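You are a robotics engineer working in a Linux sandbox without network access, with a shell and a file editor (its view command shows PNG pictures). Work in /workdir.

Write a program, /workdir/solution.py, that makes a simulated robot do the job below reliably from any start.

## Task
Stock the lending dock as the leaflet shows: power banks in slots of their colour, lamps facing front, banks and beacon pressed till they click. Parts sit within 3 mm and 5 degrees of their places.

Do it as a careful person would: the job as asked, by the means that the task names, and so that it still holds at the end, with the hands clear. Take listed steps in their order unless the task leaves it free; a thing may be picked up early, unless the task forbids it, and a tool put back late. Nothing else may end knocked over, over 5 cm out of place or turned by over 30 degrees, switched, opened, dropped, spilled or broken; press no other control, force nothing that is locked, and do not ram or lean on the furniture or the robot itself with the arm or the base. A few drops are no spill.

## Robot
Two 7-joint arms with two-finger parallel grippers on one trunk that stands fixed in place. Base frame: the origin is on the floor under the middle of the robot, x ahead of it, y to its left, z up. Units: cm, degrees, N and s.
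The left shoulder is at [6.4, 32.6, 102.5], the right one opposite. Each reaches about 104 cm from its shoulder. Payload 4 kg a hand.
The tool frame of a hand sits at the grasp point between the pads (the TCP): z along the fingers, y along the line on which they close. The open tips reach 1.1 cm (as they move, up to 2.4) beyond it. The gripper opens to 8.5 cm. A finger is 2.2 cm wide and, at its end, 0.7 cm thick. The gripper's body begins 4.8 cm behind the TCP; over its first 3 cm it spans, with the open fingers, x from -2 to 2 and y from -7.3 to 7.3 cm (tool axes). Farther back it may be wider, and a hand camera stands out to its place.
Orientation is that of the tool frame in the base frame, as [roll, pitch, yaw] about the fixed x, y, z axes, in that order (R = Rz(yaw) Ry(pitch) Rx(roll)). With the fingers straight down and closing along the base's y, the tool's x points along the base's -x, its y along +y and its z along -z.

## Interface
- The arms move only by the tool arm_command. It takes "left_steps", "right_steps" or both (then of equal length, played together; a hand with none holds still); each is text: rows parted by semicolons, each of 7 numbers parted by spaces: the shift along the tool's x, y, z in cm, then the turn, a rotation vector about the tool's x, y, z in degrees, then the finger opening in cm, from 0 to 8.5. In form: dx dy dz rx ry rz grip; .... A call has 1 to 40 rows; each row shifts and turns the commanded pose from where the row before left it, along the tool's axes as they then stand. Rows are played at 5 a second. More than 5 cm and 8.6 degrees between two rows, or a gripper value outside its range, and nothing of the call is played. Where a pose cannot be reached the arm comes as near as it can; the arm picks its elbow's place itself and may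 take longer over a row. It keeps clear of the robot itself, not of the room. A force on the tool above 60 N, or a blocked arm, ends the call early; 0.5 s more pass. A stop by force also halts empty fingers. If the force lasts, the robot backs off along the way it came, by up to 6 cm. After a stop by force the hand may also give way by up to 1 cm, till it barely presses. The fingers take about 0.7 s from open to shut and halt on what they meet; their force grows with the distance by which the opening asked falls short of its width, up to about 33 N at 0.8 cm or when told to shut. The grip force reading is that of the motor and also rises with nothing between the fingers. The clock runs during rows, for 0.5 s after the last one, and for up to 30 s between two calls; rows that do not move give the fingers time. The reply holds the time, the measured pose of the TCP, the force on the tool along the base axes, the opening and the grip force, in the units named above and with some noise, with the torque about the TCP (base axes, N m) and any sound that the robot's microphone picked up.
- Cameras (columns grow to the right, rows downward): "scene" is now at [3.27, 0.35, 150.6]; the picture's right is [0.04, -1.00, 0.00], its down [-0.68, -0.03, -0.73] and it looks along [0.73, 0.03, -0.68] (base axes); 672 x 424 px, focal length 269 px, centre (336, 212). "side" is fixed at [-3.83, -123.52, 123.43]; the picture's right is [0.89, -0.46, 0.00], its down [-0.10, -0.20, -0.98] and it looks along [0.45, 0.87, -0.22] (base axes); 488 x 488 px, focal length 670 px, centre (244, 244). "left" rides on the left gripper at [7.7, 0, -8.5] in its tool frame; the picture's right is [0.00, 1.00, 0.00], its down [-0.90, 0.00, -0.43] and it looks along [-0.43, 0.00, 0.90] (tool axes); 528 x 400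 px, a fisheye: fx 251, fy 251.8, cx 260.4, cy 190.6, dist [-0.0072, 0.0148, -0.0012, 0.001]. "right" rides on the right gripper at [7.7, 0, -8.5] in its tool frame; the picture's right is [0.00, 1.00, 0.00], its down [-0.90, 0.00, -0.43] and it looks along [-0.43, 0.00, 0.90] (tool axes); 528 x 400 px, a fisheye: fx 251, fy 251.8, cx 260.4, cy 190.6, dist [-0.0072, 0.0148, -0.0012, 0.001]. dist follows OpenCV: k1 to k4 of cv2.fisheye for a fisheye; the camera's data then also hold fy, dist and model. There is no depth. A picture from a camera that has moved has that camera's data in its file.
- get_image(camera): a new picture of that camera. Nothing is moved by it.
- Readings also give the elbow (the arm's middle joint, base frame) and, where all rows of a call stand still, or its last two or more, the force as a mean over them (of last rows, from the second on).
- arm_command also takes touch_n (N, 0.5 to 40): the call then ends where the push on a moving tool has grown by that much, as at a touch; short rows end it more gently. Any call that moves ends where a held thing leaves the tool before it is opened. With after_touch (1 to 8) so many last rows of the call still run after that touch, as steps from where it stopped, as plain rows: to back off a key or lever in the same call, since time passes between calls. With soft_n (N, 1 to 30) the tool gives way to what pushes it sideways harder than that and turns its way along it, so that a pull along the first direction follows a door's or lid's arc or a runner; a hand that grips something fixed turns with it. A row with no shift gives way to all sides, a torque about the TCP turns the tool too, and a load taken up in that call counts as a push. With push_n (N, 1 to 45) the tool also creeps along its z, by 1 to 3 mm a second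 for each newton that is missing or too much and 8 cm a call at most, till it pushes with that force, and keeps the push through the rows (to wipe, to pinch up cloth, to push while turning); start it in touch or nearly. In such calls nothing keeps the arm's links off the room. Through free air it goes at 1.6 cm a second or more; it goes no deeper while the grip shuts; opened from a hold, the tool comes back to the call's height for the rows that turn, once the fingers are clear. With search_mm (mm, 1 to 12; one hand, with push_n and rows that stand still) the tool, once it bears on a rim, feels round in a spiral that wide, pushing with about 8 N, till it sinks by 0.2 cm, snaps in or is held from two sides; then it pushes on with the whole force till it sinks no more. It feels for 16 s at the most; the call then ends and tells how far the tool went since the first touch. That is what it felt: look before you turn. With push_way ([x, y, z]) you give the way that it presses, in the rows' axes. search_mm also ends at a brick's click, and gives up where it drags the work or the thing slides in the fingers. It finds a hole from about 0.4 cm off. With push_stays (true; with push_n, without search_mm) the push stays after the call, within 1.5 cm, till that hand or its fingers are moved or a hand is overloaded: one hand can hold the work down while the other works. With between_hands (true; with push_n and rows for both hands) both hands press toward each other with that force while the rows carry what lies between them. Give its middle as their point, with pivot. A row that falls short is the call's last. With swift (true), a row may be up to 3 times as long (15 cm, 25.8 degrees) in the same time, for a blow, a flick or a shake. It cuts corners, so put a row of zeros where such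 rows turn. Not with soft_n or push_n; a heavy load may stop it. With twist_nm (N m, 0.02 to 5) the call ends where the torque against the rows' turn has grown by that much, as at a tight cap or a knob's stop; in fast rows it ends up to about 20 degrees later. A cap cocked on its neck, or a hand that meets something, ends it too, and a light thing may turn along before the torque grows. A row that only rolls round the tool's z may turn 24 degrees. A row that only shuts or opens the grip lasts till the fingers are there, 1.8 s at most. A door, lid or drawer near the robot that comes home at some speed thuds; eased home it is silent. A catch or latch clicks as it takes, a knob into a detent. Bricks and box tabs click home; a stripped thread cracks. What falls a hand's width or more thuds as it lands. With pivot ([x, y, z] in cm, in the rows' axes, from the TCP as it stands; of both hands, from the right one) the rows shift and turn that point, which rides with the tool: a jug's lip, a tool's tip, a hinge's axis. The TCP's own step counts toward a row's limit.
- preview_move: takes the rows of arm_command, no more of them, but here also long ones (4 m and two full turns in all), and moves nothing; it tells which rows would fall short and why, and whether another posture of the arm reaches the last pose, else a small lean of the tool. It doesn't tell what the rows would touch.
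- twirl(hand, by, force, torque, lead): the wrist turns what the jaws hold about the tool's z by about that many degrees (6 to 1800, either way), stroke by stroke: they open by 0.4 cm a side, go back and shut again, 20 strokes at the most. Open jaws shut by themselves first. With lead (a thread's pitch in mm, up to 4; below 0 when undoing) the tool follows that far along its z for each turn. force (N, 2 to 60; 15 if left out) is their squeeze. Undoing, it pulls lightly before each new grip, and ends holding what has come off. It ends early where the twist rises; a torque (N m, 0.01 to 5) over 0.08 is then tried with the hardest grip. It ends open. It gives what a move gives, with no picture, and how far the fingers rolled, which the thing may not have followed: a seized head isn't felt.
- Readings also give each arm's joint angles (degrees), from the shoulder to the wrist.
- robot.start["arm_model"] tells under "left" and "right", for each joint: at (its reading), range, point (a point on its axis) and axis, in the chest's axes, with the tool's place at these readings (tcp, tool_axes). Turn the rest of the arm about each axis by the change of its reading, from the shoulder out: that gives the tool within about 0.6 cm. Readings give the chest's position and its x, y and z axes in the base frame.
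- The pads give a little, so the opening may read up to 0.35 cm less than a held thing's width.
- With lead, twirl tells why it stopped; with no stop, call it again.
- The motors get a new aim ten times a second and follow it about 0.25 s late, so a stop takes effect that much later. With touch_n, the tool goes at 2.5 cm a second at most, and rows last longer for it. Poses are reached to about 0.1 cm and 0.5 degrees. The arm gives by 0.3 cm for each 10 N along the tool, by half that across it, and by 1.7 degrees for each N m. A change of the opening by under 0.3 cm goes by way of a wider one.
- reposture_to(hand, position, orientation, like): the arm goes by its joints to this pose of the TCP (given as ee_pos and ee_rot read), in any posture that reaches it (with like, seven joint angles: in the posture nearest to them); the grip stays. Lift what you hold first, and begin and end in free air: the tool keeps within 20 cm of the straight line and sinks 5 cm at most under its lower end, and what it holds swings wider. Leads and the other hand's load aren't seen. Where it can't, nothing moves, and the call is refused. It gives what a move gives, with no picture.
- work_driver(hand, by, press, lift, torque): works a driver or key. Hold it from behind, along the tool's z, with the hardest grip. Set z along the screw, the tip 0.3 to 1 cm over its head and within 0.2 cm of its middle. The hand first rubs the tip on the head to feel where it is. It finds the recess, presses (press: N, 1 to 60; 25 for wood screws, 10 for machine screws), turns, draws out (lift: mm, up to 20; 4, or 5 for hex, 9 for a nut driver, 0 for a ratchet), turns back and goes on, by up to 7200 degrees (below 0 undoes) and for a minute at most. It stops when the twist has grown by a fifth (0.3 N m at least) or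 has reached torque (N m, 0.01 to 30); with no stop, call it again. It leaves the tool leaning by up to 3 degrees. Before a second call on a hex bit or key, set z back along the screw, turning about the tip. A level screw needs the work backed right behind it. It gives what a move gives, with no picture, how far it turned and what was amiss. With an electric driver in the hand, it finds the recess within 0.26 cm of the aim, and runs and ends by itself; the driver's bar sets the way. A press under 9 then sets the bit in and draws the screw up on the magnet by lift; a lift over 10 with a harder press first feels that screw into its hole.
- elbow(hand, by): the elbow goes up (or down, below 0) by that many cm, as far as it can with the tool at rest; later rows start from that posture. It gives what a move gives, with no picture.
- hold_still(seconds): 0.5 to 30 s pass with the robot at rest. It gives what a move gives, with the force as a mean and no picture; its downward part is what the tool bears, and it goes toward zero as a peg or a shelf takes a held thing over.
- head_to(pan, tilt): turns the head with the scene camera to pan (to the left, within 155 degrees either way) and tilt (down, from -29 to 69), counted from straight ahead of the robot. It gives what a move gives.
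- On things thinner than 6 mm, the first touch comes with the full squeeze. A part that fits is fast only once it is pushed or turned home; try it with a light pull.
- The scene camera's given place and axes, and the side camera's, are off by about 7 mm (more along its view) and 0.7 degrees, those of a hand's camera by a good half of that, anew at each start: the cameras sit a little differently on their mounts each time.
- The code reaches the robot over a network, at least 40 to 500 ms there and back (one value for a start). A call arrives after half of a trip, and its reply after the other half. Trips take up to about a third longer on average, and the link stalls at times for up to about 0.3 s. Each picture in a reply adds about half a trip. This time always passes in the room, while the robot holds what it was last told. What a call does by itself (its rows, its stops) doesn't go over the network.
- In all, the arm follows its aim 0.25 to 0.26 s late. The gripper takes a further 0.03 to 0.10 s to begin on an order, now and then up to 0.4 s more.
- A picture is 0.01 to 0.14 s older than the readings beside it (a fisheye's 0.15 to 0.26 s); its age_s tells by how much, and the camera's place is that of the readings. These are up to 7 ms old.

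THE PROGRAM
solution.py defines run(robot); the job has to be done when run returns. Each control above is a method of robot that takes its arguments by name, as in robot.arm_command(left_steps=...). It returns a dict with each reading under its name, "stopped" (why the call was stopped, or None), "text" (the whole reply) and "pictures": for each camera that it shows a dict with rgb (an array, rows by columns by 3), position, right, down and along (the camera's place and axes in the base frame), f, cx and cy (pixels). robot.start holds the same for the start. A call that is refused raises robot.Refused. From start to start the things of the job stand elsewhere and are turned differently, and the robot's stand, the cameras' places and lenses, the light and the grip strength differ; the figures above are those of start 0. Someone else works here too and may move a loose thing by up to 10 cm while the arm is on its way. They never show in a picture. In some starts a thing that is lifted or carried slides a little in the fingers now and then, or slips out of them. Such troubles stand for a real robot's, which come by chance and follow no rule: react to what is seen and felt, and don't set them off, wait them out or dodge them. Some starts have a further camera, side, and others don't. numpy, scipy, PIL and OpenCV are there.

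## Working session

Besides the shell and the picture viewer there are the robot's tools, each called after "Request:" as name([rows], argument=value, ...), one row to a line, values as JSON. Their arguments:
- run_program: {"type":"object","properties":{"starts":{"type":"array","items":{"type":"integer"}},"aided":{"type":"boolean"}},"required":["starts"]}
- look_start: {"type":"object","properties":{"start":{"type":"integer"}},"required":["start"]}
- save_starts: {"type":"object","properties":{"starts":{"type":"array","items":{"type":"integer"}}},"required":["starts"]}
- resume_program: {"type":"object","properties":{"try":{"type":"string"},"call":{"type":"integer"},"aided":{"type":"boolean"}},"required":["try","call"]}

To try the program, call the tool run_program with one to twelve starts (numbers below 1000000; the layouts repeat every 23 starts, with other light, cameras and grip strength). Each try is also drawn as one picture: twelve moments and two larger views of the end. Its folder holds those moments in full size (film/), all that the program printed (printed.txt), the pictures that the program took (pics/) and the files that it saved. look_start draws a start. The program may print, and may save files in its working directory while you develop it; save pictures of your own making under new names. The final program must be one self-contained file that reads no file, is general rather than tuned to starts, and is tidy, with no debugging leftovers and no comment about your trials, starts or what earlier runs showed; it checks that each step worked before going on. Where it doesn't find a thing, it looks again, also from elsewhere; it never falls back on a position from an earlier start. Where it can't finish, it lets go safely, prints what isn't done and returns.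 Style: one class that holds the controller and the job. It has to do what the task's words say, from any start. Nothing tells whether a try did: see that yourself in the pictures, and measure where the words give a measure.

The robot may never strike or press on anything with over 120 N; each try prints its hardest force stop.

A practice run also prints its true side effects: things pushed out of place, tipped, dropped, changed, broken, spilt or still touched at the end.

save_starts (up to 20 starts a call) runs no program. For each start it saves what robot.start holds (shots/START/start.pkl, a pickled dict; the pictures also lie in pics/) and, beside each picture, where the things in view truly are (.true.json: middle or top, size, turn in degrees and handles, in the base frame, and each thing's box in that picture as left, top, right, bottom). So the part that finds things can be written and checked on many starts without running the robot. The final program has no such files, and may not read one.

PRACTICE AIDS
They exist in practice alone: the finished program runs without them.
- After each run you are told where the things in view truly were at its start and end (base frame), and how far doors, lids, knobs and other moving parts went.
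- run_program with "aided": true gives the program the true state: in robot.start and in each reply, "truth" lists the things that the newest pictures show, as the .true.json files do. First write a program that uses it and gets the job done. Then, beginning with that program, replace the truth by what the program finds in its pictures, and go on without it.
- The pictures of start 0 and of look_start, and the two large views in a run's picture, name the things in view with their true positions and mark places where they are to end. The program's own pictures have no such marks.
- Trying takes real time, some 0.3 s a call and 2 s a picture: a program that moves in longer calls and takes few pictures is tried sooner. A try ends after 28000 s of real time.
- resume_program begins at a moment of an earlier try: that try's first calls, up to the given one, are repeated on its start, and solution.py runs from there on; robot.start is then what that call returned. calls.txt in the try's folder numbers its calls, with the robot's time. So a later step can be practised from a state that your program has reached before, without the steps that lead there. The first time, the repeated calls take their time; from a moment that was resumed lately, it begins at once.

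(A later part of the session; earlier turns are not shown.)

View /workdir/w/a.png

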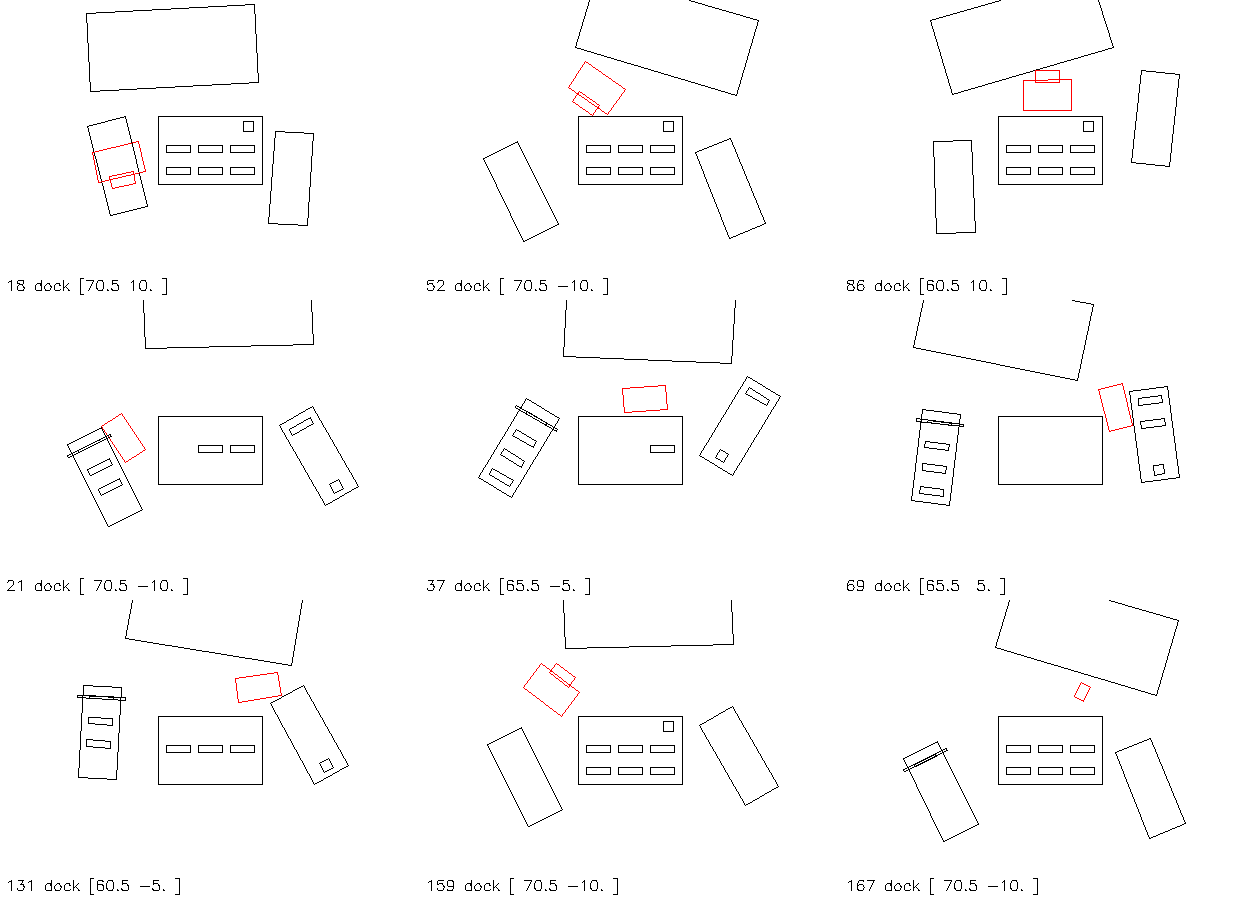

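```bash
cd /workdir; pkill -f t10.py; awk 'length>120 {print FILENAME": "FNR": "length}' w/p1_vision.py w/p2_job.py; wc -l w/p1_vision.py w/p2_job.py w/p3_dev.py; cat w/build.sh
```

```text
w/p2_job.py: 495: 123
  505 w/p1_vision.py
  824 w/p2_job.py
   76 w/p3_dev.py
 1405 total
#!/bin/bash
# usage: build.sh [final | 'python settings' [extra file]]
cd /workdir
if [ "$1" = final ]; then cat w/p1_vision.py w/p2_job.py > solution.py; else
( cat w/p1_vision.py w/p2_job.py w/p3_dev.py; echo "KEEP=False; VERBOSE=False"; echo "$1"; [ -n "$2" ] && cat $2 ) > solution.py; fi
python3 -c "import ast;ast.parse(open('solution.py').read())" && wc -l solution.py
```

```bash
cd /workdir; cat w/p1_vision.py
```

```text
"""Stock the lending dock: six power banks, the ready beacon and the sign, in the leaflet's order.

Units are cm, degrees and N. Poses are 4 x 4 matrices in the base frame. A thing's own frame sits
at its middle, with x toward its back, y along its width and z up.
"""
import contextlib
import itertools
import re
from types import SimpleNamespace as Record

import cv2
import numpy as np
from numpy.linalg import inv
from scipy.spatial import ConvexHull
from scipy.spatial.transform import Rotation

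HANDS = {'left': 1, 'right': -1}
OTHER = {'left': 'right', 'right': 'left'}
UP = np.array([0., 0., 1.])
DOWN = np.diag([-1., 1., -1.])
IMPOSSIBLE = 1000
FAR = 1000


# ---------------------------------------------------------------- geometry

def turn(axes, degrees):
    return Rotation.from_euler(axes, degrees, degrees=True).as_matrix()


def to_rotvec(R):
    return Rotation.from_matrix(R).as_rotvec(degrees=True)


def from_rotvec(v):
    return Rotation.from_rotvec(v, degrees=True).as_matrix()


def frame(place=(0, 0, 0), R=np.eye(3)):
    T = np.zeros(np.broadcast_shapes(np.shape(place)[:-1], R.shape[:-2]) + (4, 4))
    T[..., :3, :3], T[..., :3, 3], T[..., 3, 3] = R, place, 1
    return T


def nudge(change):
    """The pose of a shift and a rotation vector, six numbers in all."""
    return frame(change[..., :3], from_rotvec(change[..., 3:]))


def level_poses(grid):
    """The poses of a grid of shifts along x and y and turns about z."""
    x, y, yaw = grid.reshape(3, -1)
    return frame(np.column_stack([x, y, 0 * x]), turn('z', yaw[:, None]))


def shifted(T, by):
    return frame(T[..., :3, 3] + by, T[..., :3, :3])


def rotated(T, vectors):
    return vectors @ np.swapaxes(T[..., :3, :3], -1, -2).copy()


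def placed(T, points):
    return rotated(T, points) + T[..., None, :3, 3]


def apart(A, B):
    """Distance and angle between two poses."""
    return norm(A[:3, 3] - B[:3, 3]), norm(to_rotvec(A[:3, :3].T @ B[:3, :3]))


def dot(a, b):
    return np.einsum('...i,...i', a, b)


def norm(v):
    return np.sqrt(dot(v, v))


def unit(v):
    return v / (norm(v)[..., None] + 1e-9)


def angle(a, b):
    return np.degrees(np.arccos(np.clip(dot(unit(a), unit(b)), -1, 1)))


def wrap(degrees):
    return (degrees + 180) % 360 - 180


def ramp(value, zero, one):
    return np.clip((value - zero) / (one - zero), 0, 1)


def eased(share):
    """A share of the time as a share of the way, for a move that starts and ends gently."""
    return share ** 2 * (3 - 2 * share)


def box(middle, size):
    return np.array([middle, np.multiply(size, .5)], float)


def corners(block):
    return block[0] + block[1] * list(itertools.product((-1, 1), repeat=3))


def extent(thing):
    """The corners of a thing's boxes, in the base frame."""
    return placed(thing.pose, np.concatenate([corners(block) for block in thing.boxes]))


def clearance(poses, boxes, things):
    """For each pose of a body made of boxes: its gap to the things, along the best separating axis."""
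    own = np.swapaxes(poses[:, :3, :3], 1, 2)
    middles = placed(poses, boxes[..., 0, :])
    least = np.full(len(poses), np.inf)
    for thing in things:
        theirs = np.broadcast_to(thing.pose[:3, :3].T, own.shape)
        crossed = unit(np.cross(own[:, :, None], theirs[:, None]) + 1e-5).reshape(-1, 9, 3)
        axes = np.concatenate([own, theirs, crossed], 1).transpose(0, 2, 1)
        reach = boxes[..., 1, :] @ abs(own @ axes)
        for middle, half in thing.boxes:
            gaps = abs((middles - placed(thing.pose, middle)) @ axes) - reach - (half @ abs(theirs @ axes))[:, None]
            least = np.minimum(least, gaps.max(2).min(1))
    return least


# ---------------------------------------------------------------- the things of the job

TABLE_HEIGHT = 74.
# Name and place in the dock's frame, in the leaflet's order: back row, front row, beacon, sign.
SEATS = [('teal', (.2, -8, 3.3)), ('red', (.2, 0, 3.3)), ('yellow', (.2, 8, 3.3)),
         ('yellow', (-5.2, -8, 3.3)), ('teal', (-5.2, 0, 3.3)), ('red', (-5.2, 8, 3.3)),
         ('beacon', (5.8, -9.5, 4.8)), ('sign', (6, 2, 6.7))]
FLIPS = frame(R=np.array([np.eye(3), turn('z', 180), turn('x', 180), turn('y', 180)]))
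QUARTER_TURNS = Rotation.create_group('O').as_matrix()
PART_COLOURS = ('red', 'yellow', 'teal', 'green', 'purple')
# Hue, its spread, and the saturations from which the colour is possible and sure. Shaded yellow turns orange.
HUES = [('red', 0, 17, .2, .45), ('yellow', 48, 11, .25, .55), ('yellow', 38, 11, .68, .8),
        ('teal', 183, 17, .2, .4), ('green', 118, 42, .15, .35), ('purple', 296, 44, .1, .25),
        ('wood', 29, 11, .15, .3), ('table', 217, 15, .08, .18)]


def patch(colour, points, count=160, crisp=True):
    """A convex piece of one colour, with probes spread over its surface; a crisp one has edges to measure by."""
    hull = ConvexHull(points)
    triangles = points[hull.simplices]
    areas = norm(np.cross(triangles[:, 1] - triangles[:, 0], triangles[:, 2] - triangles[:, 0]))
    steps = (np.arange(count) + .5) / count
    which = np.searchsorted(np.cumsum(areas) / areas.sum(), steps)
    u, v = np.sqrt(steps * count * .755 % 1), steps * count * .57 % 1
    probes = np.einsum('kn,nkd->nd', [1 - u, u * v, u * (1 - v)], triangles[which])
    return Record(colour=colour, points=points, crisp=crisp, probes=probes, normals=hull.equations[which, :3],
                  area=hull.area / count)


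def panel(colour, middle, size):
    """A flat patch that only serves to recognise a thing."""
    return patch(colour, corners(box(middle, np.maximum(size, .02))), 80, False)


def rings(profile):
    return np.array([(r * np.cos(a), r * np.sin(a), z) for z, r in profile for a in np.arange(16) * np.pi / 8])


def make(name):
    """The model of a thing.

    It has solid boxes, coloured patches, the height of its middle over the table when it stands, and for a
    part the holds (closing axis, width, points to pinch, cost) and the marks that tell its front and its top.
    """
    holds, marks = [], []
    if name == 'table':
        stands, boxes, patches = -5, [box((6, 0, 0), (92, 122, 10))], []
    elif name == 'dock':
        stands, boxes = 3.5, [box((0, 0, 0), (17, 26, 7))]
        patches = [patch(colour, corners(box((x, y, 3.5), (3.19, 7.44, .02))), 60) for colour, (x, y, _) in SEATS[:6]]
        patches += [panel('white', (x, 0, 3.5), (long, 26, 0)) for x, long in ((5.3, 6.4), (-2.5, 2), (-7.7, 1.6))]
        patches += [panel('purple', (-8.5, 0, 0), (0, 24, 5.2)), panel('table', (-11, 0, -3.4), (4, 26, 0))]
        patches += [panel('table', (-2, y, -3.4), (13, 3, 0)) for y in (-15, 15)]
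    elif name == 'rack':
        stands, boxes = 1.6, [box((0, 0, 0), (23, 9.6, 3.2))]
        patches = [patch('wood', corners(boxes[0]), 300)]
    elif name == 'leaflet':
        stands, boxes = 4, [box((9.7, 0, 2.25 * k - 1.75), (19.4 - 3.2 * k, 42, 4.5 * k + 4.5)) for k in range(6)]
        foot = corners(box((1.4, 0, 0), (.02, 42, 8.5))) @ turn('y', 20).T
        patches = [patch('not table', foot, crisp=False), panel('table', (-2.5, 0, -3.9), (5, 48, 0))]
        patches += [panel('table', (1.4, y, 0), (0, 5, 8)) for y in (-23.5, 23.5)]
    elif name == 'sign':
        stands, boxes = 6.3, [box((0, 0, 1.15), (.6, 12, 7.7)), box((0, 0, -3.5), (.6, 6, 3))]
        patches = [patch('purple', corners(boxes[0]), 240), patch('purple', corners(boxes[1]), 40)]
        holds = [(0, .6, [(0, y, z) for y in (-4.8, -2.4, 0, 2.4, 4.8)], cost)
                 for z, cost in ((3.5, 0), (1, 15), (-1.5, 15))]
        holds += [(1, 6, [(0, 0, -4.3), (0, 0, -3.5)], 40), (2, 7.7, [(0, y, 1.15) for y in (-4.6, 4.6)], 50)]
    elif name == 'beacon':
        stands, boxes = 4.5, [box((0, 0, .7), (2.5, 2.5, 4)), box((0, 0, -2), (1, 1, 1.4))]
        dome = patch('green', rings([(-.7, 1.2), (2.15, 1.2), (2.5, 1.07), (2.7, .7)]))
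        collar = patch('black', rings([(-1.3, 1.3), (-.7, 1.3)]), 100, False)
        dome.normals[dome.normals[:, 2] < -.9] = collar.normals[collar.normals[:, 2] > .9] = 0
        patches = [dome, collar]
        holds = [(axis, 2.5, [(0, 0, 1.4), (0, 0, .6)], cost) for axis, cost in ((1, 0), (0, 30))]
        holds.append((2, 5.4, [(0, 0, 0)], 80))
    else:
        stands, boxes = 6.2, [box((0, 0, 0), (1.7, 6, 10.8))]
        rounded = [corners(box((0, 0, 0), 2 * boxes[0][1] - .24 * (1 - axis))) for axis in np.eye(3)]
        patches = [patch(name, np.concatenate(rounded), 260)]
        holds = [(1, 6, [(0, 0, 4.2)], 0), (1, 6, [(0, 0, z) for z in (2, 0, -2, -4.2)], 15),
                 (0, 1.7, [(0, 0, 4.2)], 60), (0, 1.7, [(0, 0, 0), (0, 0, -3.5)], 75)]
        marks = [box((-.85, 0, 3.85), (0, 4.8, 1.7)), box((0, 0, 5.4), (.8, 2, 0))]
    return Record(name=name, stands=stands, boxes=np.array(boxes), patches=patches, holds=holds, marks=marks,
                  pose=None, facing=np.zeros(len(FLIPS)), grasp=None, missed=[], latched=False, seated=False)


# ---------------------------------------------------------------- the hand

WIDE_OPEN = 8.5
SPARE = .75      # room beside each finger on the way to a part
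NARROW = .35     # the same in the dock, and wherever there is no more
HOVER = 7        # how far off a grasp the hand stops to look
SIDE_ROOM = 77   # how far to a side of the table's middle an elbow or a wrist may get
PASSING = 200    # the cost of passing a part from hand to hand
LIFTS = (0, 2, 4, 6, 8, 11, 14, 18, 24)
HAND_CAMERA = np.array([7.7, 0, -8.5])
CLEAR_SIGHT = unit(np.array([-.25, 0, 1]))
# The left hand's survey: how far left of the dock it looks, from which side and distance, and the camera's side.
TOUR = [(18, (-.9, 0, 1), 30, (-1, 0, 0)), (-14, (-.9, .2, 1), 32, (-1, 0, 0)), (0, (-.3, -.2, 1), 22, (0, -1, 0)),
        (8, (.25, 0, 1), 26, (1, 0, 0)), (-3, (-.1, .6, 1), 24, (0, 1, 0))]


def finger_tip(opening):
    """How far the finger tips reach beyond the TCP; they swing on links."""
    return np.sqrt(5.72 ** 2 - (opening / 2 - .45) ** 2) - 3.2


def hand_boxes(opening, spare=0):
    """The hand in its tool frame (fingers, palm, wrist, camera), with the fingers `spare` farther out each."""
    tip, half = finger_tip(opening), opening / 2 + spare
    links = ((2.2, .75, 0, 1.5), (2.2, 1.4, 1.5, 2.25), (3.9, 3.1, 3.75, 3))
    fingers = [box((0, side * (half + thick / 2), tip - start - long / 2), (wide, thick, long))
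               for side in (1, -1) for wide, thick, start, long in links]
    return np.array(fingers + [box((0, 0, -7.4), (4, 13 + .2 * opening, 5.2)), box((0, 0, -22), (9, 9, 28)),
                               box((7.5, 0, -11), (7, 11, 6))])


def grasps_of(part):
    """Every way to pinch a part: the tool's poses in the part's frame, the widths, and a cost for a poor hold."""
    tilts = np.arange(-180, 180, 5.)[:, None]
    pad = np.mgrid[-1:1.1:.5, 0:1, -3.65:0:.2].reshape(3, -1).T
    families = []
    for axis, width, points, cost in part.holds:
        spins = np.roll(np.eye(3), axis - 1, 0) @ turn('z', [[0], [180]])
        turns = (turn('xyz'[axis], tilts)[:, None] @ spins).reshape(-1, 3, 3)
        depths = frame(np.outer((-.4, -.15, .15, .4, .7, 1.1, 1.6, 2.1) - finger_tip(width), UP))
        poses = (frame(np.array(points)[:, None], turns)[:, :, None] @ depths).reshape(-1, 4, 4)
        poses = poses[clearance(poses, hand_boxes(width, .5), [Record(pose=np.eye(4), boxes=part.boxes)]) > .25]
        touch = placed(poses, pad + finger_tip(width) * UP)
        area = .09 * np.any([(abs(touch - middle) < half).all(2) for middle, half in part.boxes], 0).sum(1)
        costs = cost + 50 / (area + .5) + 2 * norm(poses[:, :2, 3])
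        families.append((poses[area > .4], np.full(np.sum(area > .4), width), costs[area > .4]))
    return map(np.concatenate, zip(*families))


def drawn_back(tools, distance):
    """The tool moved off a grasp as steeply upward as it can go with the part still between its fingers."""
    closing = tools[..., :3, 1]
    return shifted(tools, distance * unit(UP - closing[..., 2:] * closing - .002 * tools[..., :3, 2]))


def backed_off(tools, distance):
    return tools @ frame(-distance * UP)


def crowding(gap, least, ample):
    """A cost for a gap to other things: none if it is ample, prohibitive if it is below the least."""
    return IMPOSSIBLE * (gap < least) + 25 * ramp(gap, ample, least)


def cheapest(costs, surcharge):
    """The least total cost and its index; the slow surcharge is worked out only for those that may win."""
    best = (np.inf, 0)
    order = np.argsort(costs)
    for batch in np.array_split(order, len(order) // 150 + 1):
        if costs[batch[0]] >= min(best[0], IMPOSSIBLE):
            break
        totals = costs[batch] + surcharge(batch)
        best = min(best, (totals.min(), batch[totals.argmin()]))
    return best


# ---------------------------------------------------------------- pictures

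def colour_maps(rgb):
    """For each colour, how well every pixel of a white-balanced picture shows it, from 0 to 255."""
    hue, saturation, value = cv2.split(cv2.cvtColor(cv2.GaussianBlur(rgb, (0, 0), .6), cv2.COLOR_RGB2HSV))
    lit = ramp(saturation * value, .02, .05)
    maps = {}
    for name, middle, spread, low, high in HUES:
        shown = ramp(abs(wrap(hue - middle)), spread + 2, spread - 3) * ramp(saturation, low, high) * lit
        maps[name] = np.maximum(shown, maps.get(name, 0))
    maps['black'] = ramp(value, .35, .25) * ramp(saturation * value, .08, .04)
    maps['white'] = ramp(saturation, .2, .1) * ramp(value, .4, .6)
    maps['not table'] = 1 - maps['table']
    return {name: np.uint8(255 * shown) for name, shown in maps.items()}


def pixels(view, local):
    """Where points, given in the camera's frame, fall in its picture."""
    if view.dist is None:
        scale = 1 / np.maximum(local[..., 2], 1e-3)
    else:
        radius = np.hypot(local[..., 0], local[..., 1]) + 1e-9
        off = np.arctan2(radius, local[..., 2])
        scale = off * np.polyval([*view.dist[::-1], 1], off * off) / radius
    return local[..., :2] * scale[..., None] * view.focal + view.centre


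def rays(view, spots):
    """The directions, in the camera's frame, in which pixels look."""
    flat = (spots - view.centre) / view.focal
    if view.dist is None:
        return unit(np.concatenate([flat, np.ones_like(flat[..., :1])], -1))
    off = radius = norm(flat)[..., None]
    for _ in range(3):
        off = radius / np.polyval([*view.dist[::-1], 1], off * off)
    return np.concatenate([unit(flat) * np.sin(off), np.cos(off)], -1)


def sample(image, spots):
    """The values of a picture at the nearest pixels; zero outside it."""
    column, row = np.rint(spots[..., 0]).astype(int), np.rint(spots[..., 1]).astype(int)
    height, width = image.shape
    inside = (column >= 0) & (column < width) & (row >= 0) & (row < height)
    return image[row * inside, column * inside] * inside


def outline(piece, local_pose, spacing=.35):
    """Points round a patch's silhouette, in its own frame, and the way along the silhouette at each."""
    local = placed(local_pose, piece.points)
    axis = unit(local.mean(0))
    across = unit(np.cross((.1, 1, 0), axis))
    flat = local @ np.array([across, np.cross(axis, across)]).T / np.maximum(local @ axis, .1)[:, None]
    ring = piece.points[ConvexHull(flat, qhull_options='QJ').vertices]
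    sides = np.roll(ring, -1, 0) - ring
    ends = np.cumsum(norm(sides))
    along = np.arange(spacing / 2, ends[-1], spacing)
    which = np.searchsorted(ends, along)
    ways = unit(sides[which])
    return ring[which] + sides[which] - ways * (ends[which] - along)[:, None], ways


def with_scenery(view, things, sought):
    """The view with the known things in it: how far each pixel sees, and its evidence for the sought thing's colours.

    Colours that the known things account for are no evidence, nor are those of the room beyond the table.
    """
    height, width = view.brightness.shape
    ways = rays(view, np.stack(np.meshgrid(np.arange(1, width, 3), np.arange(1, height, 3)), -1))
    depth = np.full(ways.shape[:2], FAR, np.float32)
    unexplained = {colour: shown.copy() for colour, shown in view.colours.items()}
    for thing in things + view.limbs:
        eye = inv(thing.pose) @ view.pose
        slopes = 1 / (np.tensordot(eye[:3, :3], ways, (1, 2)) + 1e-9)
        for middle, half in thing.boxes:
            centre, spread = slopes * (middle - eye[:3, 3])[:, None, None], abs(slopes) * half[:, None, None]
            enters, leaves = (centre - spread).max(0), (centre + spread).min(0)
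            depth = np.where((enters > 0) & (enters < leaves), np.minimum(depth, enters), depth)
        for piece in thing.patches:
            local = placed(inv(eye), outline(piece, inv(eye), 1)[0])
            if local[:, 2].min() > 1:
                ring = [np.int32(np.rint(pixels(view, local)))]
                cv2.polylines(cv2.fillPoly(unexplained[piece.colour], ring, 0), ring, True, 0, 3)
    depth = cv2.erode(np.float32(depth), np.ones((2, 2)))
    depth = cv2.resize(depth, (width, height), interpolation=cv2.INTER_NEAREST)
    strangers = sum(np.float32(unexplained[colour]) for colour in PART_COLOURS) / 255
    against = np.clip(1 - .7 * strangers, .3, 1) * (.5 + .5 * ramp(view.brightness, .2, .4))
    evidence = {colour: (unexplained[colour] * (depth < FAR) - (255 - view.colours[colour]) * against) / 255
                for colour in {piece.colour for piece in sought.patches}}
    return Record(**vars(view), depth=depth * (view.brightness > 0), evidence=evidence)


def support(thing, poses, views, every=1):
    """For each pose: by how many pixels the pictures speak for the thing being there, and how many they show of it."""
    votes, shown = np.zeros(len(poses)), np.zeros(len(poses))
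    for view in views:
        local_poses = inv(view.pose) @ poses
        for piece in thing.patches:
            local = placed(local_poses, piece.probes[::every])
            distance, spots = norm(local), pixels(view, local)
            area = np.maximum(0, -dot(rotated(local_poses, piece.normals[::every]), local))
            area *= piece.area * view.focal[0] ** 2 / np.maximum(distance, 5) ** 3
            area *= (distance < sample(view.depth, spots) + .3)
            votes += dot(area, sample(view.evidence[piece.colour], spots))
            shown += area.sum(1)
    return votes, shown


def coloured(places, colour, views):
    """For each place: how many of the views show that colour there, less those that show another."""
    votes = 0
    for view in views:
        local = placed(inv(view.pose), places)
        spots = pixels(view, local)
        votes += sample(cv2.blur(view.evidence[colour], (5, 5)), spots) * (norm(local) < sample(view.depth, spots))
    return votes


def climb(thing, poses, views, spread, rounds=14):
    """The best-supported pose near the given ones, by a random search that narrows round by round."""
    random = np.random.default_rng(0)
    votes = support(thing, poses, views, 3)[0]
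    for k in range(rounds):
        best = np.argsort(-votes)[:max(3, 48 >> k // 3)]
        poses, votes = poses[best], votes[best]
        tried = poses[:, None] @ nudge(random.normal(size=(200 // len(best), 6)) * spread * .85 ** k)
        tried = np.concatenate([poses[:, None], tried], 1)
        results = support(thing, tried.reshape(-1, 4, 4), views)[0].reshape(len(best), -1)
        poses, votes = tried[np.arange(len(best)), results.argmax(1)], results.max(1)
    return poses[votes.argmax()]


def edges(piece, pieces, pose, view, reach):
    """Match a patch's silhouette to colour edges up to `reach` pixels away.

    Gives the matched points, the edges' places and normals in the picture, and the number of points in sight.
    """
    local_pose = inv(view.pose) @ pose
    points, ways = outline(piece, local_pose)
    local = placed(local_pose, points)
    spots = pixels(view, local)
    normals = unit(pixels(view, placed(local_pose, points + .05 * ways)) - spots)[:, ::-1] * (1, -1)
    in_sight = np.all([norm(local) < sample(view.depth, spots + k * normals) + .8 for k in (-2, 2)], 0)
    for twin in (other for other in pieces if other.colour == piece.colour and other is not piece):
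        shadow = ConvexHull([(0, 0, 0), *3 * placed(local_pose, twin.points)], qhull_options='QJ').equations
        in_sight &= (local @ shadow[:, :3].T + shadow[:, 3]).max(1) > -.03
    offsets = np.arange(-reach - 3, reach + 3.1, .5)
    line = np.float32(spots[:, None] + offsets[:, None] * normals[:, None])
    rgb, shown = (cv2.remap(image, line, None, cv2.INTER_LINEAR) for image in (view.rgb, view.colours[piece.colour]))
    slope = norm(np.roll(rgb, -1, 1) - np.roll(rgb, 1, 1))
    inner, outer = (np.mean([np.roll(shown, side * k, 1) for k in (3, 4, 5)], 0) / 255 for side in (1, -1))
    leaving = np.maximum(inner - outer, 0) * (abs(offsets) <= reach)
    peak = (leaving * np.sqrt(slope) * np.exp(-(offsets / reach) ** 2 / 2)).argmax(1)
    weights = slope ** 2 * (abs(offsets - offsets[peak, None]) < 1.6) + 1e-12
    found = spots + normals * (dot(weights, offsets) / weights.sum(1))[:, None]
    good = in_sight & (leaving[np.arange(len(peak)), peak] > .3)
    return points[good], found[good], normals[good], in_sight.sum()


def fit(thing, pose, views, spread, cameras=(), reaches=(8, 5, 3, 2), pivot=None):
    """Refine a pose on the edges in the views; `spread` is its expected error in the axes of `pivot`.

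    The mounts of the named cameras are refined along with it. Gives the pose, the corrections to those mounts,
    and the share of the silhouette that was found where it then belongs.
    """
    pivot = pose if pivot is None else pivot
    scale = np.array([spread] + [(.4, .4, .4, .4, .4, .4)] * len(cameras))
    pieces = [piece for piece in thing.patches if piece.crisp]

    def unpack(x):
        change, *mounts = nudge(x.reshape(-1, 6) * scale)
        return pivot @ change @ inv(pivot) @ pose, dict(zip(cameras, mounts))

    def eye(view, mounts):
        return view.pose @ mounts.get(view.camera, np.eye(4))

    def misses(x):
        moved, mounts = unpack(x)
        return np.concatenate([dot(pixels(view, placed(inv(eye(view, mounts)) @ moved, points)) - found, normals)
                               for view, points, found, normals in matches])

    x = np.zeros(scale.size)
    for reach in reaches:
        moved, mounts = unpack(x)
        matches, in_sight = [], 0
        for view in views:
            seen_from = Record(**{**vars(view), 'pose': eye(view, mounts)})
            *lists, counts = zip(*(edges(piece, pieces, moved, seen_from, reach) for piece in pieces))
            matches.append((view, *map(np.concatenate, lists)))
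            in_sight += sum(counts)
        for _ in range(3):
            miss = misses(x)
            slopes = np.array([misses(x + step) - miss for step in .01 * np.eye(len(x))]) / .01
            weighted = slopes / (1 + (4 * miss / reach) ** 2)
            x = x - np.linalg.solve(weighted @ slopes.T + 2 * np.eye(len(x)), weighted @ miss + 2 * x)
    close = np.concatenate([np.full(len(points), max(1.2, .08 * view.focal[0] / apart(view.pose, pose)[0]))
                            for view, points, *_ in matches])
    return *unpack(x), np.sum(abs(misses(x)) < close) / max(in_sight, 15)


def marked(thing, pose, view):
    """How strongly a picture shows a bank's lamps and socket where this pose puts them; below zero, it doesn't."""
    score = 0
    for middle, half in thing.marks:
        local_pose = inv(view.pose) @ pose
        local = placed(local_pose, middle + half * np.random.default_rng(0).uniform(-1, 1, (150, 3)))
        distance, spots = norm(local), pixels(view, local)
        squarely = -rotated(local_pose, np.sign(middle) * (half == 0)) @ unit(local.mean(0))
        in_sight = distance < sample(view.depth, spots) + .3
        width = 2 * half[half > 0].min() * squarely * view.focal[0] / distance.mean()
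        if width > 2.5 and in_sight.mean() > .8:
            dark, bright = np.percentile(sample(view.brightness, spots[in_sight]), (4, 96))
            score += width * (.74 - dark / bright)
    return score
```

```bash
cd /workdir; sed -n 1,420p w/p2_job.py
```

```text
# ---------------------------------------------------------------- the controller and the job

class DockStocker:
    """Finds the dock and the parts with the cameras and brings each part to its seat.

    A step that fails raises RuntimeError; the job then frees the hands, looks for the part again and retries.
    """

    def __init__(self, robot):
        self.robot, self.now = robot, robot.start
        self.arms = {hand: self.arm_geometry(hand) for hand in HANDS}
        self.grip = dict.fromkeys(HANDS, WIDE_OPEN)
        self.held = {}
        self.whites = {}
        self.mounts = {camera: np.eye(4) for camera in ('scene', *HANDS)}
        self.orientations = Rotation.random(12000, random_state=0).as_matrix()
        self.table, self.dock, self.leaflet, *self.racks = map(make, ('table', 'dock', 'leaflet', 'rack', 'rack'))
        self.table.pose = frame((60, 0, TABLE_HEIGHT + self.table.stands))
        self.parts = [make(name) for name, _ in SEATS]

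    # ------------------------------------------------------------ what is where

    def tool(self, hand):
        return frame(self.now[hand + '_ee_pos'], turn('xyz', self.now[hand + '_ee_rot']))

    def limb(self, hand):
        """A hand and its forearm as things."""
        tool = self.tool(hand)
        wrist = backed_off(tool, self.arms[hand].hand)[:3, 3]
        up = self.now[hand + '_elbow'] - wrist
        forearm = frame(wrist + up / 2, from_rotvec(unit(np.cross(UP, up)) * angle(UP, up)))
        return [Record(pose=tool, boxes=hand_boxes(self.now[hand + '_opening']), patches=[]),
                Record(pose=forearm, boxes=[box((0, 0, 0), (9, 9, norm(up) + 9))], patches=[])]

    def table_height(self):
        return self.table.pose[2, 3] - self.table.stands

    def things(self, *without):
        """All things whose pose is known, apart from the given ones."""
        return [thing for thing in (self.table, self.dock, self.leaflet, *self.racks, *self.parts)
                if thing.pose is not None and not any(thing is other for other in without)]

    def seat(self, part):
        return self.dock.pose @ frame(next(place for other, (_, place) in zip(self.parts, SEATS) if other is part))

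    def place_dock(self, pose):
        """Note a new pose of the dock, and of all that is seated in it."""
        self.dock.pose = pose
        for part in self.parts:
            if part.seated:
                part.pose = self.seat(part)

    def height(self, part):
        """How far a part is above its seat."""
        return part.pose[2, 3] - self.seat(part)[2, 3]

    def depth(self, part):
        """How deep a seated part reaches into the dock."""
        bottom = self.seat(part)[2, 3] + np.min(part.boxes[:, 0, 2] - part.boxes[:, 1, 2])
        return self.dock.pose[2, 3] + self.dock.stands - bottom

    def is_in_seat(self, part):
        distance, turned = apart(part.pose, self.seat(part))
        return distance < .6 and (angle(part.pose[:3, 2], UP) if part.name == 'beacon' else turned) < 8

    def is_home(self, part):
        return self.is_in_seat(part) and (part.latched or part.name == 'sign')

    # ------------------------------------------------------------ the arms' reach

    def arm_geometry(self, hand):
        model = self.now['arm_model'][hand]
        joints, axes = np.add(model['point'], self.now['chest position']), np.array(model['axis'])
        tool = self.tool(hand)
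        sense = np.sign(axes[6] @ tool[:3, 2])
        hinge = axes[5] * np.sign(axes[5] @ np.cross(joints[5] - joints[3], tool[:3, 2])) @ tool[:3, :3]
        roll = sense * model['at'][6] + self.wrist_flip(hand) + np.degrees(np.arctan2(hinge[1], hinge[0]))
        return Record(shoulder=np.append(joints[0, :2], joints[1, 2]), upper=norm(joints[3] - joints[1]),
                      fore=norm(joints[5] - joints[3]), hand=norm(tool[:3, 3] - joints[5]), sense=sense, roll=roll)

    def wrist_flip(self, hand):
        """A wrist that is bent over backward has its last joint half a turn on."""
        return 180 * (self.now[hand + '_joint angles'][5] < 0)

    def posture(self, hand, tools):
        """The arm at these tool poses.

        Gives the wrist's place and its span from the shoulder, its bend and roll with the elbow up, and how far out
        to its side of the table the arm gets if the elbow swings out.
        """
        arm, side, forward = self.arms[hand], HANDS[hand], tools[..., :3, 2]
        wrist = tools[..., :3, 3] - arm.hand * forward
        span, line = norm(wrist - arm.shoulder), unit(wrist - arm.shoulder)
        along = np.clip((arm.upper ** 2 - arm.fore ** 2 + span ** 2) / (2 * span), 0, arm.upper)[..., None]
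        hub, radius = arm.shoulder + along * line, np.sqrt(arm.upper ** 2 - along ** 2)
        raised, swung = (hub + radius * unit(way - dot(way, line)[..., None] * line)
                         for way in np.array([(0, .2 * side, 1), (0, side, 0)]))
        hinge = np.cross(wrist - raised, forward)
        roll = arm.roll + self.wrist_flip(hand)
        roll -= np.degrees(np.arctan2(dot(hinge, tools[..., :3, 1]), dot(hinge, tools[..., :3, 0])))
        out = np.maximum(side * swung[..., 1], side * wrist[..., 1]) - side * self.table.pose[1, 3]
        return Record(wrist=wrist, span=span, bend=angle(wrist - raised, forward), roll=wrap(roll), out=out)

    def strain(self, hand, tools, rolled=150):
        """A cost for tool poses that bring the arm near its limits, the trunk or a wall beside the table."""
        arm = self.posture(hand, tools)
        slack = self.arms[hand].upper + self.arms[hand].fore - arm.span
        excesses = (8 * (3.5 - slack), 4 * (34 - arm.span), 3 * (arm.bend - 105), 35 - arm.bend,
                    2 * (abs(arm.roll) - rolled), 4 * (25 - arm.wrist[..., 0]), 4 * (arm.out - SIDE_ROOM + 3),
                    2 * (-10 - HANDS[hand] * arm.wrist[..., 1]))
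        beyond = (slack < .8) | (arm.span < 28) | (arm.bend > 120) | (arm.out > SIDE_ROOM)
        return IMPOSSIBLE * beyond + np.maximum(excesses, 0).sum(0)

    # ------------------------------------------------------------ moving

    def read(self, reply):
        self.now = reply
        for hand, part in self.held.items():
            part.pose = self.tool(hand) @ inv(part.grasp)
            for sound in re.findall('snap|click|pop', str(reply.get('heard'))):
                part.latched = sound != 'pop' and apart(part.pose, self.seat(part))[0] < 3

    def rows(self, hand, poses):
        steps = inv(poses[:-1]) @ poses[1:]
        table = np.column_stack([steps[:, :3, 3], to_rotvec(steps[:, :3, :3]), np.full(len(steps), self.grip[hand])])
        return {hand + '_steps': '; '.join(' '.join(f'{value:.4f}' for value in row) for row in table)}

    def play(self, hand, poses, **options):
        """Lead the tool through the poses; false if it was stopped on the way."""
        poses = np.array([self.tool(hand), *poses])
        for first in range(0, len(poses) - 1, 40):
            self.read(self.robot.arm_command(**self.rows(hand, poses[first:first + 41]), **options))
            self.check_hold(hand)
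            if self.now['stopped'] or 'out of reach' in self.now['text']:
                return False
        return True

    def check_hold(self, hand):
        part = self.held.get(hand)
        if part is not None and abs(self.now[hand + '_opening'] - part.width) > min(.6, .7 * part.width):
            raise RuntimeError('it is not in the fingers')

    def way(self, start, goal, step, long_roll=False, fewest=1):
        """Poses that ease from start to goal: a straight line, a swing of the tool's axis and a roll about it."""
        swing = unit(np.cross(start[:3, 2], goal[:3, 2])) * angle(start[:3, 2], goal[:3, 2])
        roll = to_rotvec((from_rotvec(swing) @ start[:3, :3]).T @ goal[:3, :3])[2]
        roll -= long_roll * np.copysign(360, roll)
        line = goal[:3, 3] - start[:3, 3]
        count = max(int(1.5 * max(norm(line) / step, np.hypot(roll, norm(swing)) / 8.4)) + 1, fewest)
        share = eased(np.arange(1, count + 1)[:, None] / count)
        return frame(start[:3, 3] + share * line, from_rotvec(share * swing) @ start[:3, :3] @ turn('z', share * roll))

    def move(self, hand, goal, step=3, **options):
        return self.play(hand, self.way(self.tool(hand), goal, step), **options)

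    def move_up(self, hand, by, step=3, **options):
        return self.move(hand, shifted(self.tool(hand), by * UP), step, **options)

    def settle(self, hand, goal, tolerance):
        """Work off the small error with which the arm comes to rest."""
        for _ in range(6):
            tool = self.tool(hand)
            shift, twist = goal[:3, 3] - tool[:3, 3], to_rotvec(goal[:3, :3] @ tool[:3, :3].T)
            if norm(shift * (1, 1, .4)) < tolerance and norm(twist) < .4:
                break
            self.move(hand, frame(tool[:3, 3] + .7 * shift, from_rotvec(.5 * twist) @ tool[:3, :3]))

    def fingers(self, hand, opening):
        self.grip[hand] = min(opening, WIDE_OPEN)
        self.play(hand, [self.tool(hand)])

    def room(self, hand, tools, things):
        """The gap between a hand at these poses, with what it holds, and the things."""
        gap = clearance(tools, hand_boxes(max(self.now[hand + '_opening'], self.grip[hand])), things)
        part = self.held.get(hand)
        return gap if part is None else np.minimum(gap, clearance(tools @ inv(part.grasp), part.boxes, things))

    def obstacles(self, hand):
        return self.things(self.held.get(hand)) + self.limb(OTHER[hand])

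    def reachable(self, hand, poses):
        some = poses[np.unique(np.linspace(0, len(poses) - 1, 30).astype(int))]
        preview = self.robot.preview_move(**self.rows(hand, np.array([self.tool(hand), *some])))
        return hand + ' hand would fall short' not in preview['text']

    def lifted(self, hand, poses):
        """A way across, raised at each of its ends by as much as leaves room; none if it can't be got free."""
        lifts, share = np.array(list(itertools.product(LIFTS, LIFTS))), eased(np.linspace(0, 1, len(poses)))
        routes = shifted(poses, (lifts @ [1 - share, share])[..., None] * UP)
        gaps = self.room(hand, routes.reshape(-1, 4, 4), self.obstacles(hand)).reshape(len(lifts), -1).min(1)
        at_ends = [self.room(hand, shifted(end, np.outer(LIFTS, UP)), self.limb(OTHER[hand])) for end in poses[[0, -1]]]
        gaps = np.minimum(gaps, np.minimum.outer(*np.minimum.accumulate(at_ends, 1)).ravel())
        costs = 2 * crowding(gaps, .3, 3) + self.strain(hand, routes, 180)[:, 1:].max(1) / 2 + .5 * lifts.sum(1)
        out, steps = self.posture(hand, routes).out, norm(np.diff(routes[..., :3, 3], axis=1))
        usable = (gaps > 0) & (steps.max(1) < 4.8) & (out.max(1) < max(SIDE_ROOM, out[0, 0]) + .3)
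        return routes[np.where(usable, costs, np.inf).argmin()] if usable.any() else None

    def route(self, hand, goal):
        """The poses of a free way across to a goal that the arm can follow, rolling either way round; or none."""
        start, step = self.tool(hand), 3 if hand in self.held else 4
        ways = [np.array([start, *self.way(start, goal, step, long_roll, 8)]) for long_roll in (False, True)]

        def winding(poses):
            now = self.arms[hand].sense * self.now[hand + '_joint angles'][6]
            return max(168, *abs(np.unwrap([now, *self.posture(hand, poses).roll], period=360)[2:]))

        for poses in sorted(ways, key=winding):
            poses = self.lifted(hand, poses) if winding(poses) < 300 else None
            if poses is not None and self.reachable(hand, poses):
                return poses
        return None

    def travel(self, hand, goal):
        """Go up, across and down to a pose in free air, if need be by way of the parking pose."""
        poses = self.route(hand, goal)
        if poses is None:
            self.unwind(hand)
            poses = self.route(hand, goal)
        if poses is None:
            raise RuntimeError(f'the {hand} hand finds no free way')
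        rise = self.way(self.tool(hand), poses[0], 3) if poses[0, 2, 3] > self.tool(hand)[2, 3] + .1 else []
        if not self.play(hand, [*rise, *poses[1:]]):
            raise RuntimeError(f'the {hand} hand was stopped on its way')
        if poses[-1, 2, 3] > goal[2, 3] + .1:
            self.move(hand, goal, **({'touch_n': 6} if hand in self.held else {}))

    def parking(self, hand):
        return frame((42, 42 * HANDS[hand], self.table_height() + 30), turn('z', 90) @ DOWN)

    def park(self, hand):
        """Get a hand out of the way. One that points far from downward goes by the joints, lest its wrist flip."""
        if angle(self.tool(hand)[:3, 2], -UP) > 40:
            self.unwind(hand)
        if apart(self.tool(hand), self.parking(hand))[0] > 1:
            self.travel(hand, self.parking(hand))
            if abs(self.now[hand + '_joint angles'][2]) > 30 or self.wrist_flip(hand):
                self.unwind(hand)

    def reposture(self, hand, goal, bend):
        """Go by the joints to a pose, with the elbow up and the wrist bent so far; false if the arm finds no way."""
        try:
            self.read(self.robot.reposture_to(
                hand=hand, position=goal[:3, 3].tolist(), like=[-15, 15, 0, 95, 0, bend, 75 * HANDS[hand]],
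                orientation=Rotation.from_matrix(goal[:3, :3]).as_euler('xyz', degrees=True).tolist()))
        except self.robot.Refused:
            return False
        self.check_hold(hand)
        return True

    def unwind(self, hand):
        """Go by the joints to the parking pose, if need be by way of a straight wrist."""
        goal, lacking = self.parking(hand), self.table_height() + 26 - self.tool(hand)[2, 3]
        wrist = backed_off(goal, self.arms[hand].hand)
        straight = backed_off(frame(wrist[:3, 3], turn('y', -60) @ goal[:3, :3]), -self.arms[hand].hand)
        if lacking > 0:
            self.move_up(hand, lacking)
        if not self.reposture(hand, goal, 70) and self.reposture(hand, straight, 10):
            self.reposture(hand, goal, 70)

    # ------------------------------------------------------------ looking

    def look(self, camera):
        picture = self.robot.get_image(camera=camera)['pictures'][camera]
        if camera not in self.whites:
            dullest = picture['rgb'].min(2)
            self.whites[camera] = np.median(picture['rgb'][dullest >= np.percentile(dullest, 97)], 0)
        rgb = np.float32(picture['rgb'] / self.whites[camera])
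        axes = Rotation.from_matrix(np.transpose([picture['right'], picture['down'], picture['along']])).as_matrix()
        return Record(camera=camera, pose=frame(picture['position'], axes) @ self.mounts[camera], rgb=rgb,
                      brightness=rgb.max(2), colours=colour_maps(rgb), dist=picture.get('dist'),
                      focal=np.array([picture['f'], picture.get('fy', picture['f'])]),
                      centre=np.array([picture['cx'], picture['cy']]), limbs=self.limb('left') + self.limb('right'))

    def look_at(self, hand, target, side, distance, heading=None, headroom=11):
        """A picture of the target from about that side of it, with the camera on the `heading` side of the hand."""
        self.grip[hand] = WIDE_OPEN
        turns, farther = np.tile(self.orientations, (3, 1, 1)), np.repeat([0, 4, 8], len(self.orientations))
        tools = frame(target - turns @ HAND_CAMERA - (distance + farther)[:, None] * (turns @ CLEAR_SIGHT), turns)
        costs = angle(-turns @ CLEAR_SIGHT, np.array(side)) + self.strain(hand, tools) + 5 * farther
        weight, heading = (.1, self.tool(hand)[:3, 0]) if heading is None else (.4, heading)
        costs += weight * angle(turns[:, :, 0], heading)
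        keep_out = Record(pose=shifted(self.table.pose, headroom * UP), boxes=self.table.boxes)
        things = self.obstacles(hand) + [keep_out]
        cost, best = cheapest(costs, lambda some: crowding(self.room(hand, tools[some], things), 3.5, 6))
        if cost >= IMPOSSIBLE:
            raise RuntimeError(f'the {hand} hand finds no place to look from')
        self.travel(hand, tools[best])
        self.play(hand, [self.tool(hand)])
        return self.look(hand)

    def look_round(self, hand, spot):
        """Pictures of a spot from three sides, taken from well above all that may lie about."""
        views = [self.look_at(hand, spot, side, 27, headroom=15) for side in ((-.7, 0, 1), (.2, .7, 1), (.2, -.7, 1))]
        self.park(hand)
        return views

    def staged(self, views, sought, *unknown):
        return [with_scenery(view, self.things(sought, *unknown), sought) for view in views]

    def agreement(self, thing, views):
        """From -1 to 1, how well staged views bear out a thing's pose; 0 where they show next to nothing of it."""
        votes, shown = support(thing, thing.pose[None], views)
        return votes[0] / max(shown[0], 20)

    def guesses(self, thing, views):
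        """Likely poses of a thing: standing anywhere on the table; for a part also its seat, and any pose at all."""
        random, is_part = np.random.default_rng(0), bool(thing.holds)
        surface = self.table.pose[:3, 3] - self.table.stands * UP
        if is_part:
            places = surface + np.mgrid[-40:45:1.2, -60:60:1.2, .4:18:1.2].reshape(3, -1).T
            votes = coloured(places, thing.patches[0].colour, views)
        else:
            poses = shifted(level_poses(np.mgrid[-40:45:2.4, -60:60:2.4, -30:31:30]), surface + thing.stands * UP)
            places, votes = poses[:, :3, 3], support(thing, poses, views, 13)[0]
        places = places[np.argsort(-votes)[:100]]
        standing = np.repeat(places * (1, 1, 0) + (surface[2] + thing.stands) * UP, 8, 0)
        turns = turn('z', random.normal(0, 35, (800, 1)))
        yield climb(thing, frame(standing, turns), views, (1.2, 1.2, is_part, 0, 0, 10))
        if is_part:
            yield self.seat(thing)
            turns, spread = self.orientations[:2400].copy(), (1, 1, 1, 12, 12, 12)
            turns[::2] = turn('z', random.uniform(0, 360, (1200, 1))) @ random.choice(QUARTER_TURNS, 1200)
            pose = climb(thing, frame(np.repeat(places, 24, 0), turns), views, spread)
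            yield climb(thing, pose @ frame(R=QUARTER_TURNS), views, spread, 18)

    def search(self, thing, views):
        """Give a thing the pose that the views bear out best, or none; true if they leave no doubt."""
        thing.pose = None
        views, found = self.staged(views, thing), []
        for pose in self.guesses(thing, views):
            share, lean = 1, 6 if found else .1
            if thing.holds:
                pose, _, share = fit(thing, pose, views, (.5, .5, .5, lean, lean, 5))
            (votes,), (shown,) = support(thing, pose[None], views)
            found.append((votes * (.5 + share) * (1 if found else 1.1) * (votes > .25 * max(shown, 20)), pose))
            sure = votes > .5 * shown and share > .8
            if sure:
                break
        score, pose = max(found, key=lambda candidate: candidate[0])
        if score > 0:
            thing.pose = pose
            self.straighten(thing)
            thing.facing = 2.5 * (thing.pose @ FLIPS)[:, 2, 2]
            self.tell_facing(thing, views)
        return sure

    def find_leaflet(self, overview):
        """The leaflet stands behind the dock, in the way of the wrists; its foot shows against the table."""
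        beside_dock = shifted(self.dock.pose, (self.leaflet.stands - self.dock.stands) * UP)
        poses = beside_dock @ level_poses(np.mgrid[10:35:1.5, -21:22:2, -30:31:6])
        self.leaflet.pose = climb(self.leaflet, poses, self.staged([overview], self.leaflet), (.5, .5, 0, 0, 0, 2))

    def straighten(self, thing):
        """Of the poses that look alike, take the upright one that faces the robot; a beacon turns with its rack."""
        if thing.name == 'beacon':
            axis = thing.pose[:3, 2]
            racks = [rack.pose for rack in self.racks if rack.pose is not None] + [self.dock.pose]
            nearest = min(racks, key=lambda rack: apart(rack, thing.pose)[0])
            back = unit(np.cross(nearest[:3, 1] if axis[2] > .95 else np.cross(UP, axis), axis))
            thing.pose = frame(thing.pose[:3, 3], np.transpose([back, np.cross(axis, back), axis]))
        elif thing.name == 'rack' or thing.holds:
            alike = thing.pose @ FLIPS[:2 if thing.name == 'sign' else 4]
            thing.pose = max(alike, key=lambda pose: pose[0, 0] + 2 * pose[2, 2])

    def tell_facing(self, part, views):
        """Add what staged views show of a bank's lamps and socket to what is known; true if that turns it round."""
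        if not part.marks:
            return False
        for view in views:
            pose = fit(part, part.pose, [view], (.15, .15, .15, .3, .3, .3), reaches=(3,))[0]
            part.facing += [marked(part, pose @ flip, view) for flip in FLIPS]
        best = part.facing.argmax()
        part.facing, part.pose = part.facing[np.arange(len(FLIPS)) ^ best], part.pose @ FLIPS[best]
        if part.grasp is not None:
            part.grasp = FLIPS[best] @ part.grasp
        return best > 0

    def take_stock(self, views):
        """Search for all loose things that have not been found yet or are not where they were.

        Those that are left in doubt are searched once more when it is known what hides them.
        """
        loose = self.racks + [part for part in self.parts if not part.seated]
        for thing in loose:
            if thing.pose is not None and self.agreement(thing, self.staged(views, thing)) < .25:
                thing.pose = None
        for thing in [thing for thing in loose if thing.pose is None and not self.search(thing, views)]:
            self.search(thing, views)

    def survey(self):
        """Find the dock, calibrate the cameras on its coloured frames, and find all the rest."""
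        for pan, tilt in ((0, 50), (25, 50), (-25, 50), (0, 35)):
            self.read(self.robot.head_to(pan=pan, tilt=tilt))
            overview = self.look('scene')
            self.search(self.dock, [overview])
            if self.dock.pose is not None:
                break
        else:
            raise RuntimeError('the dock is not to be seen')
        self.find_leaflet(overview)
        rough, views = self.dock.pose, []
        self.table.pose[:2, 3] = rough[:2, 3]
        for hand in HANDS:
            for y, side, distance, heading in TOUR:
                target = placed(rough, np.array([(-2, y * HANDS[hand], 3.5)]))[0]
                mirror = np.array([1, HANDS[hand], 1])
                views.append(self.look_at(hand, target, side * mirror, distance, heading * mirror))
            self.park(hand)
        staged = [with_scenery(view, [self.table], self.dock) for view in views]
        pose = climb(self.dock, rough[None], staged[::3], (1, 1, 0, 0, 0, 2))
        pose, mounts, share = fit(self.dock, pose, staged, (1, 1, .02, .01, .01, 2), tuple(HANDS), (10, 6, 3, 2))
        if share < .4:
            raise RuntimeError('the slots of the dock are not to be made out')
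        self.mounts = {**mounts, 'scene': inv(overview.pose) @ pose @ inv(rough) @ overview.pose}
        for view in (overview, *views):
            view.pose = view.pose @ self.mounts[view.camera]
        self.dock.pose, self.leaflet.pose = pose, pose @ inv(rough) @ self.leaflet.pose
        self.table.pose = shifted(pose, (self.table.stands - self.dock.stands) * UP)
```

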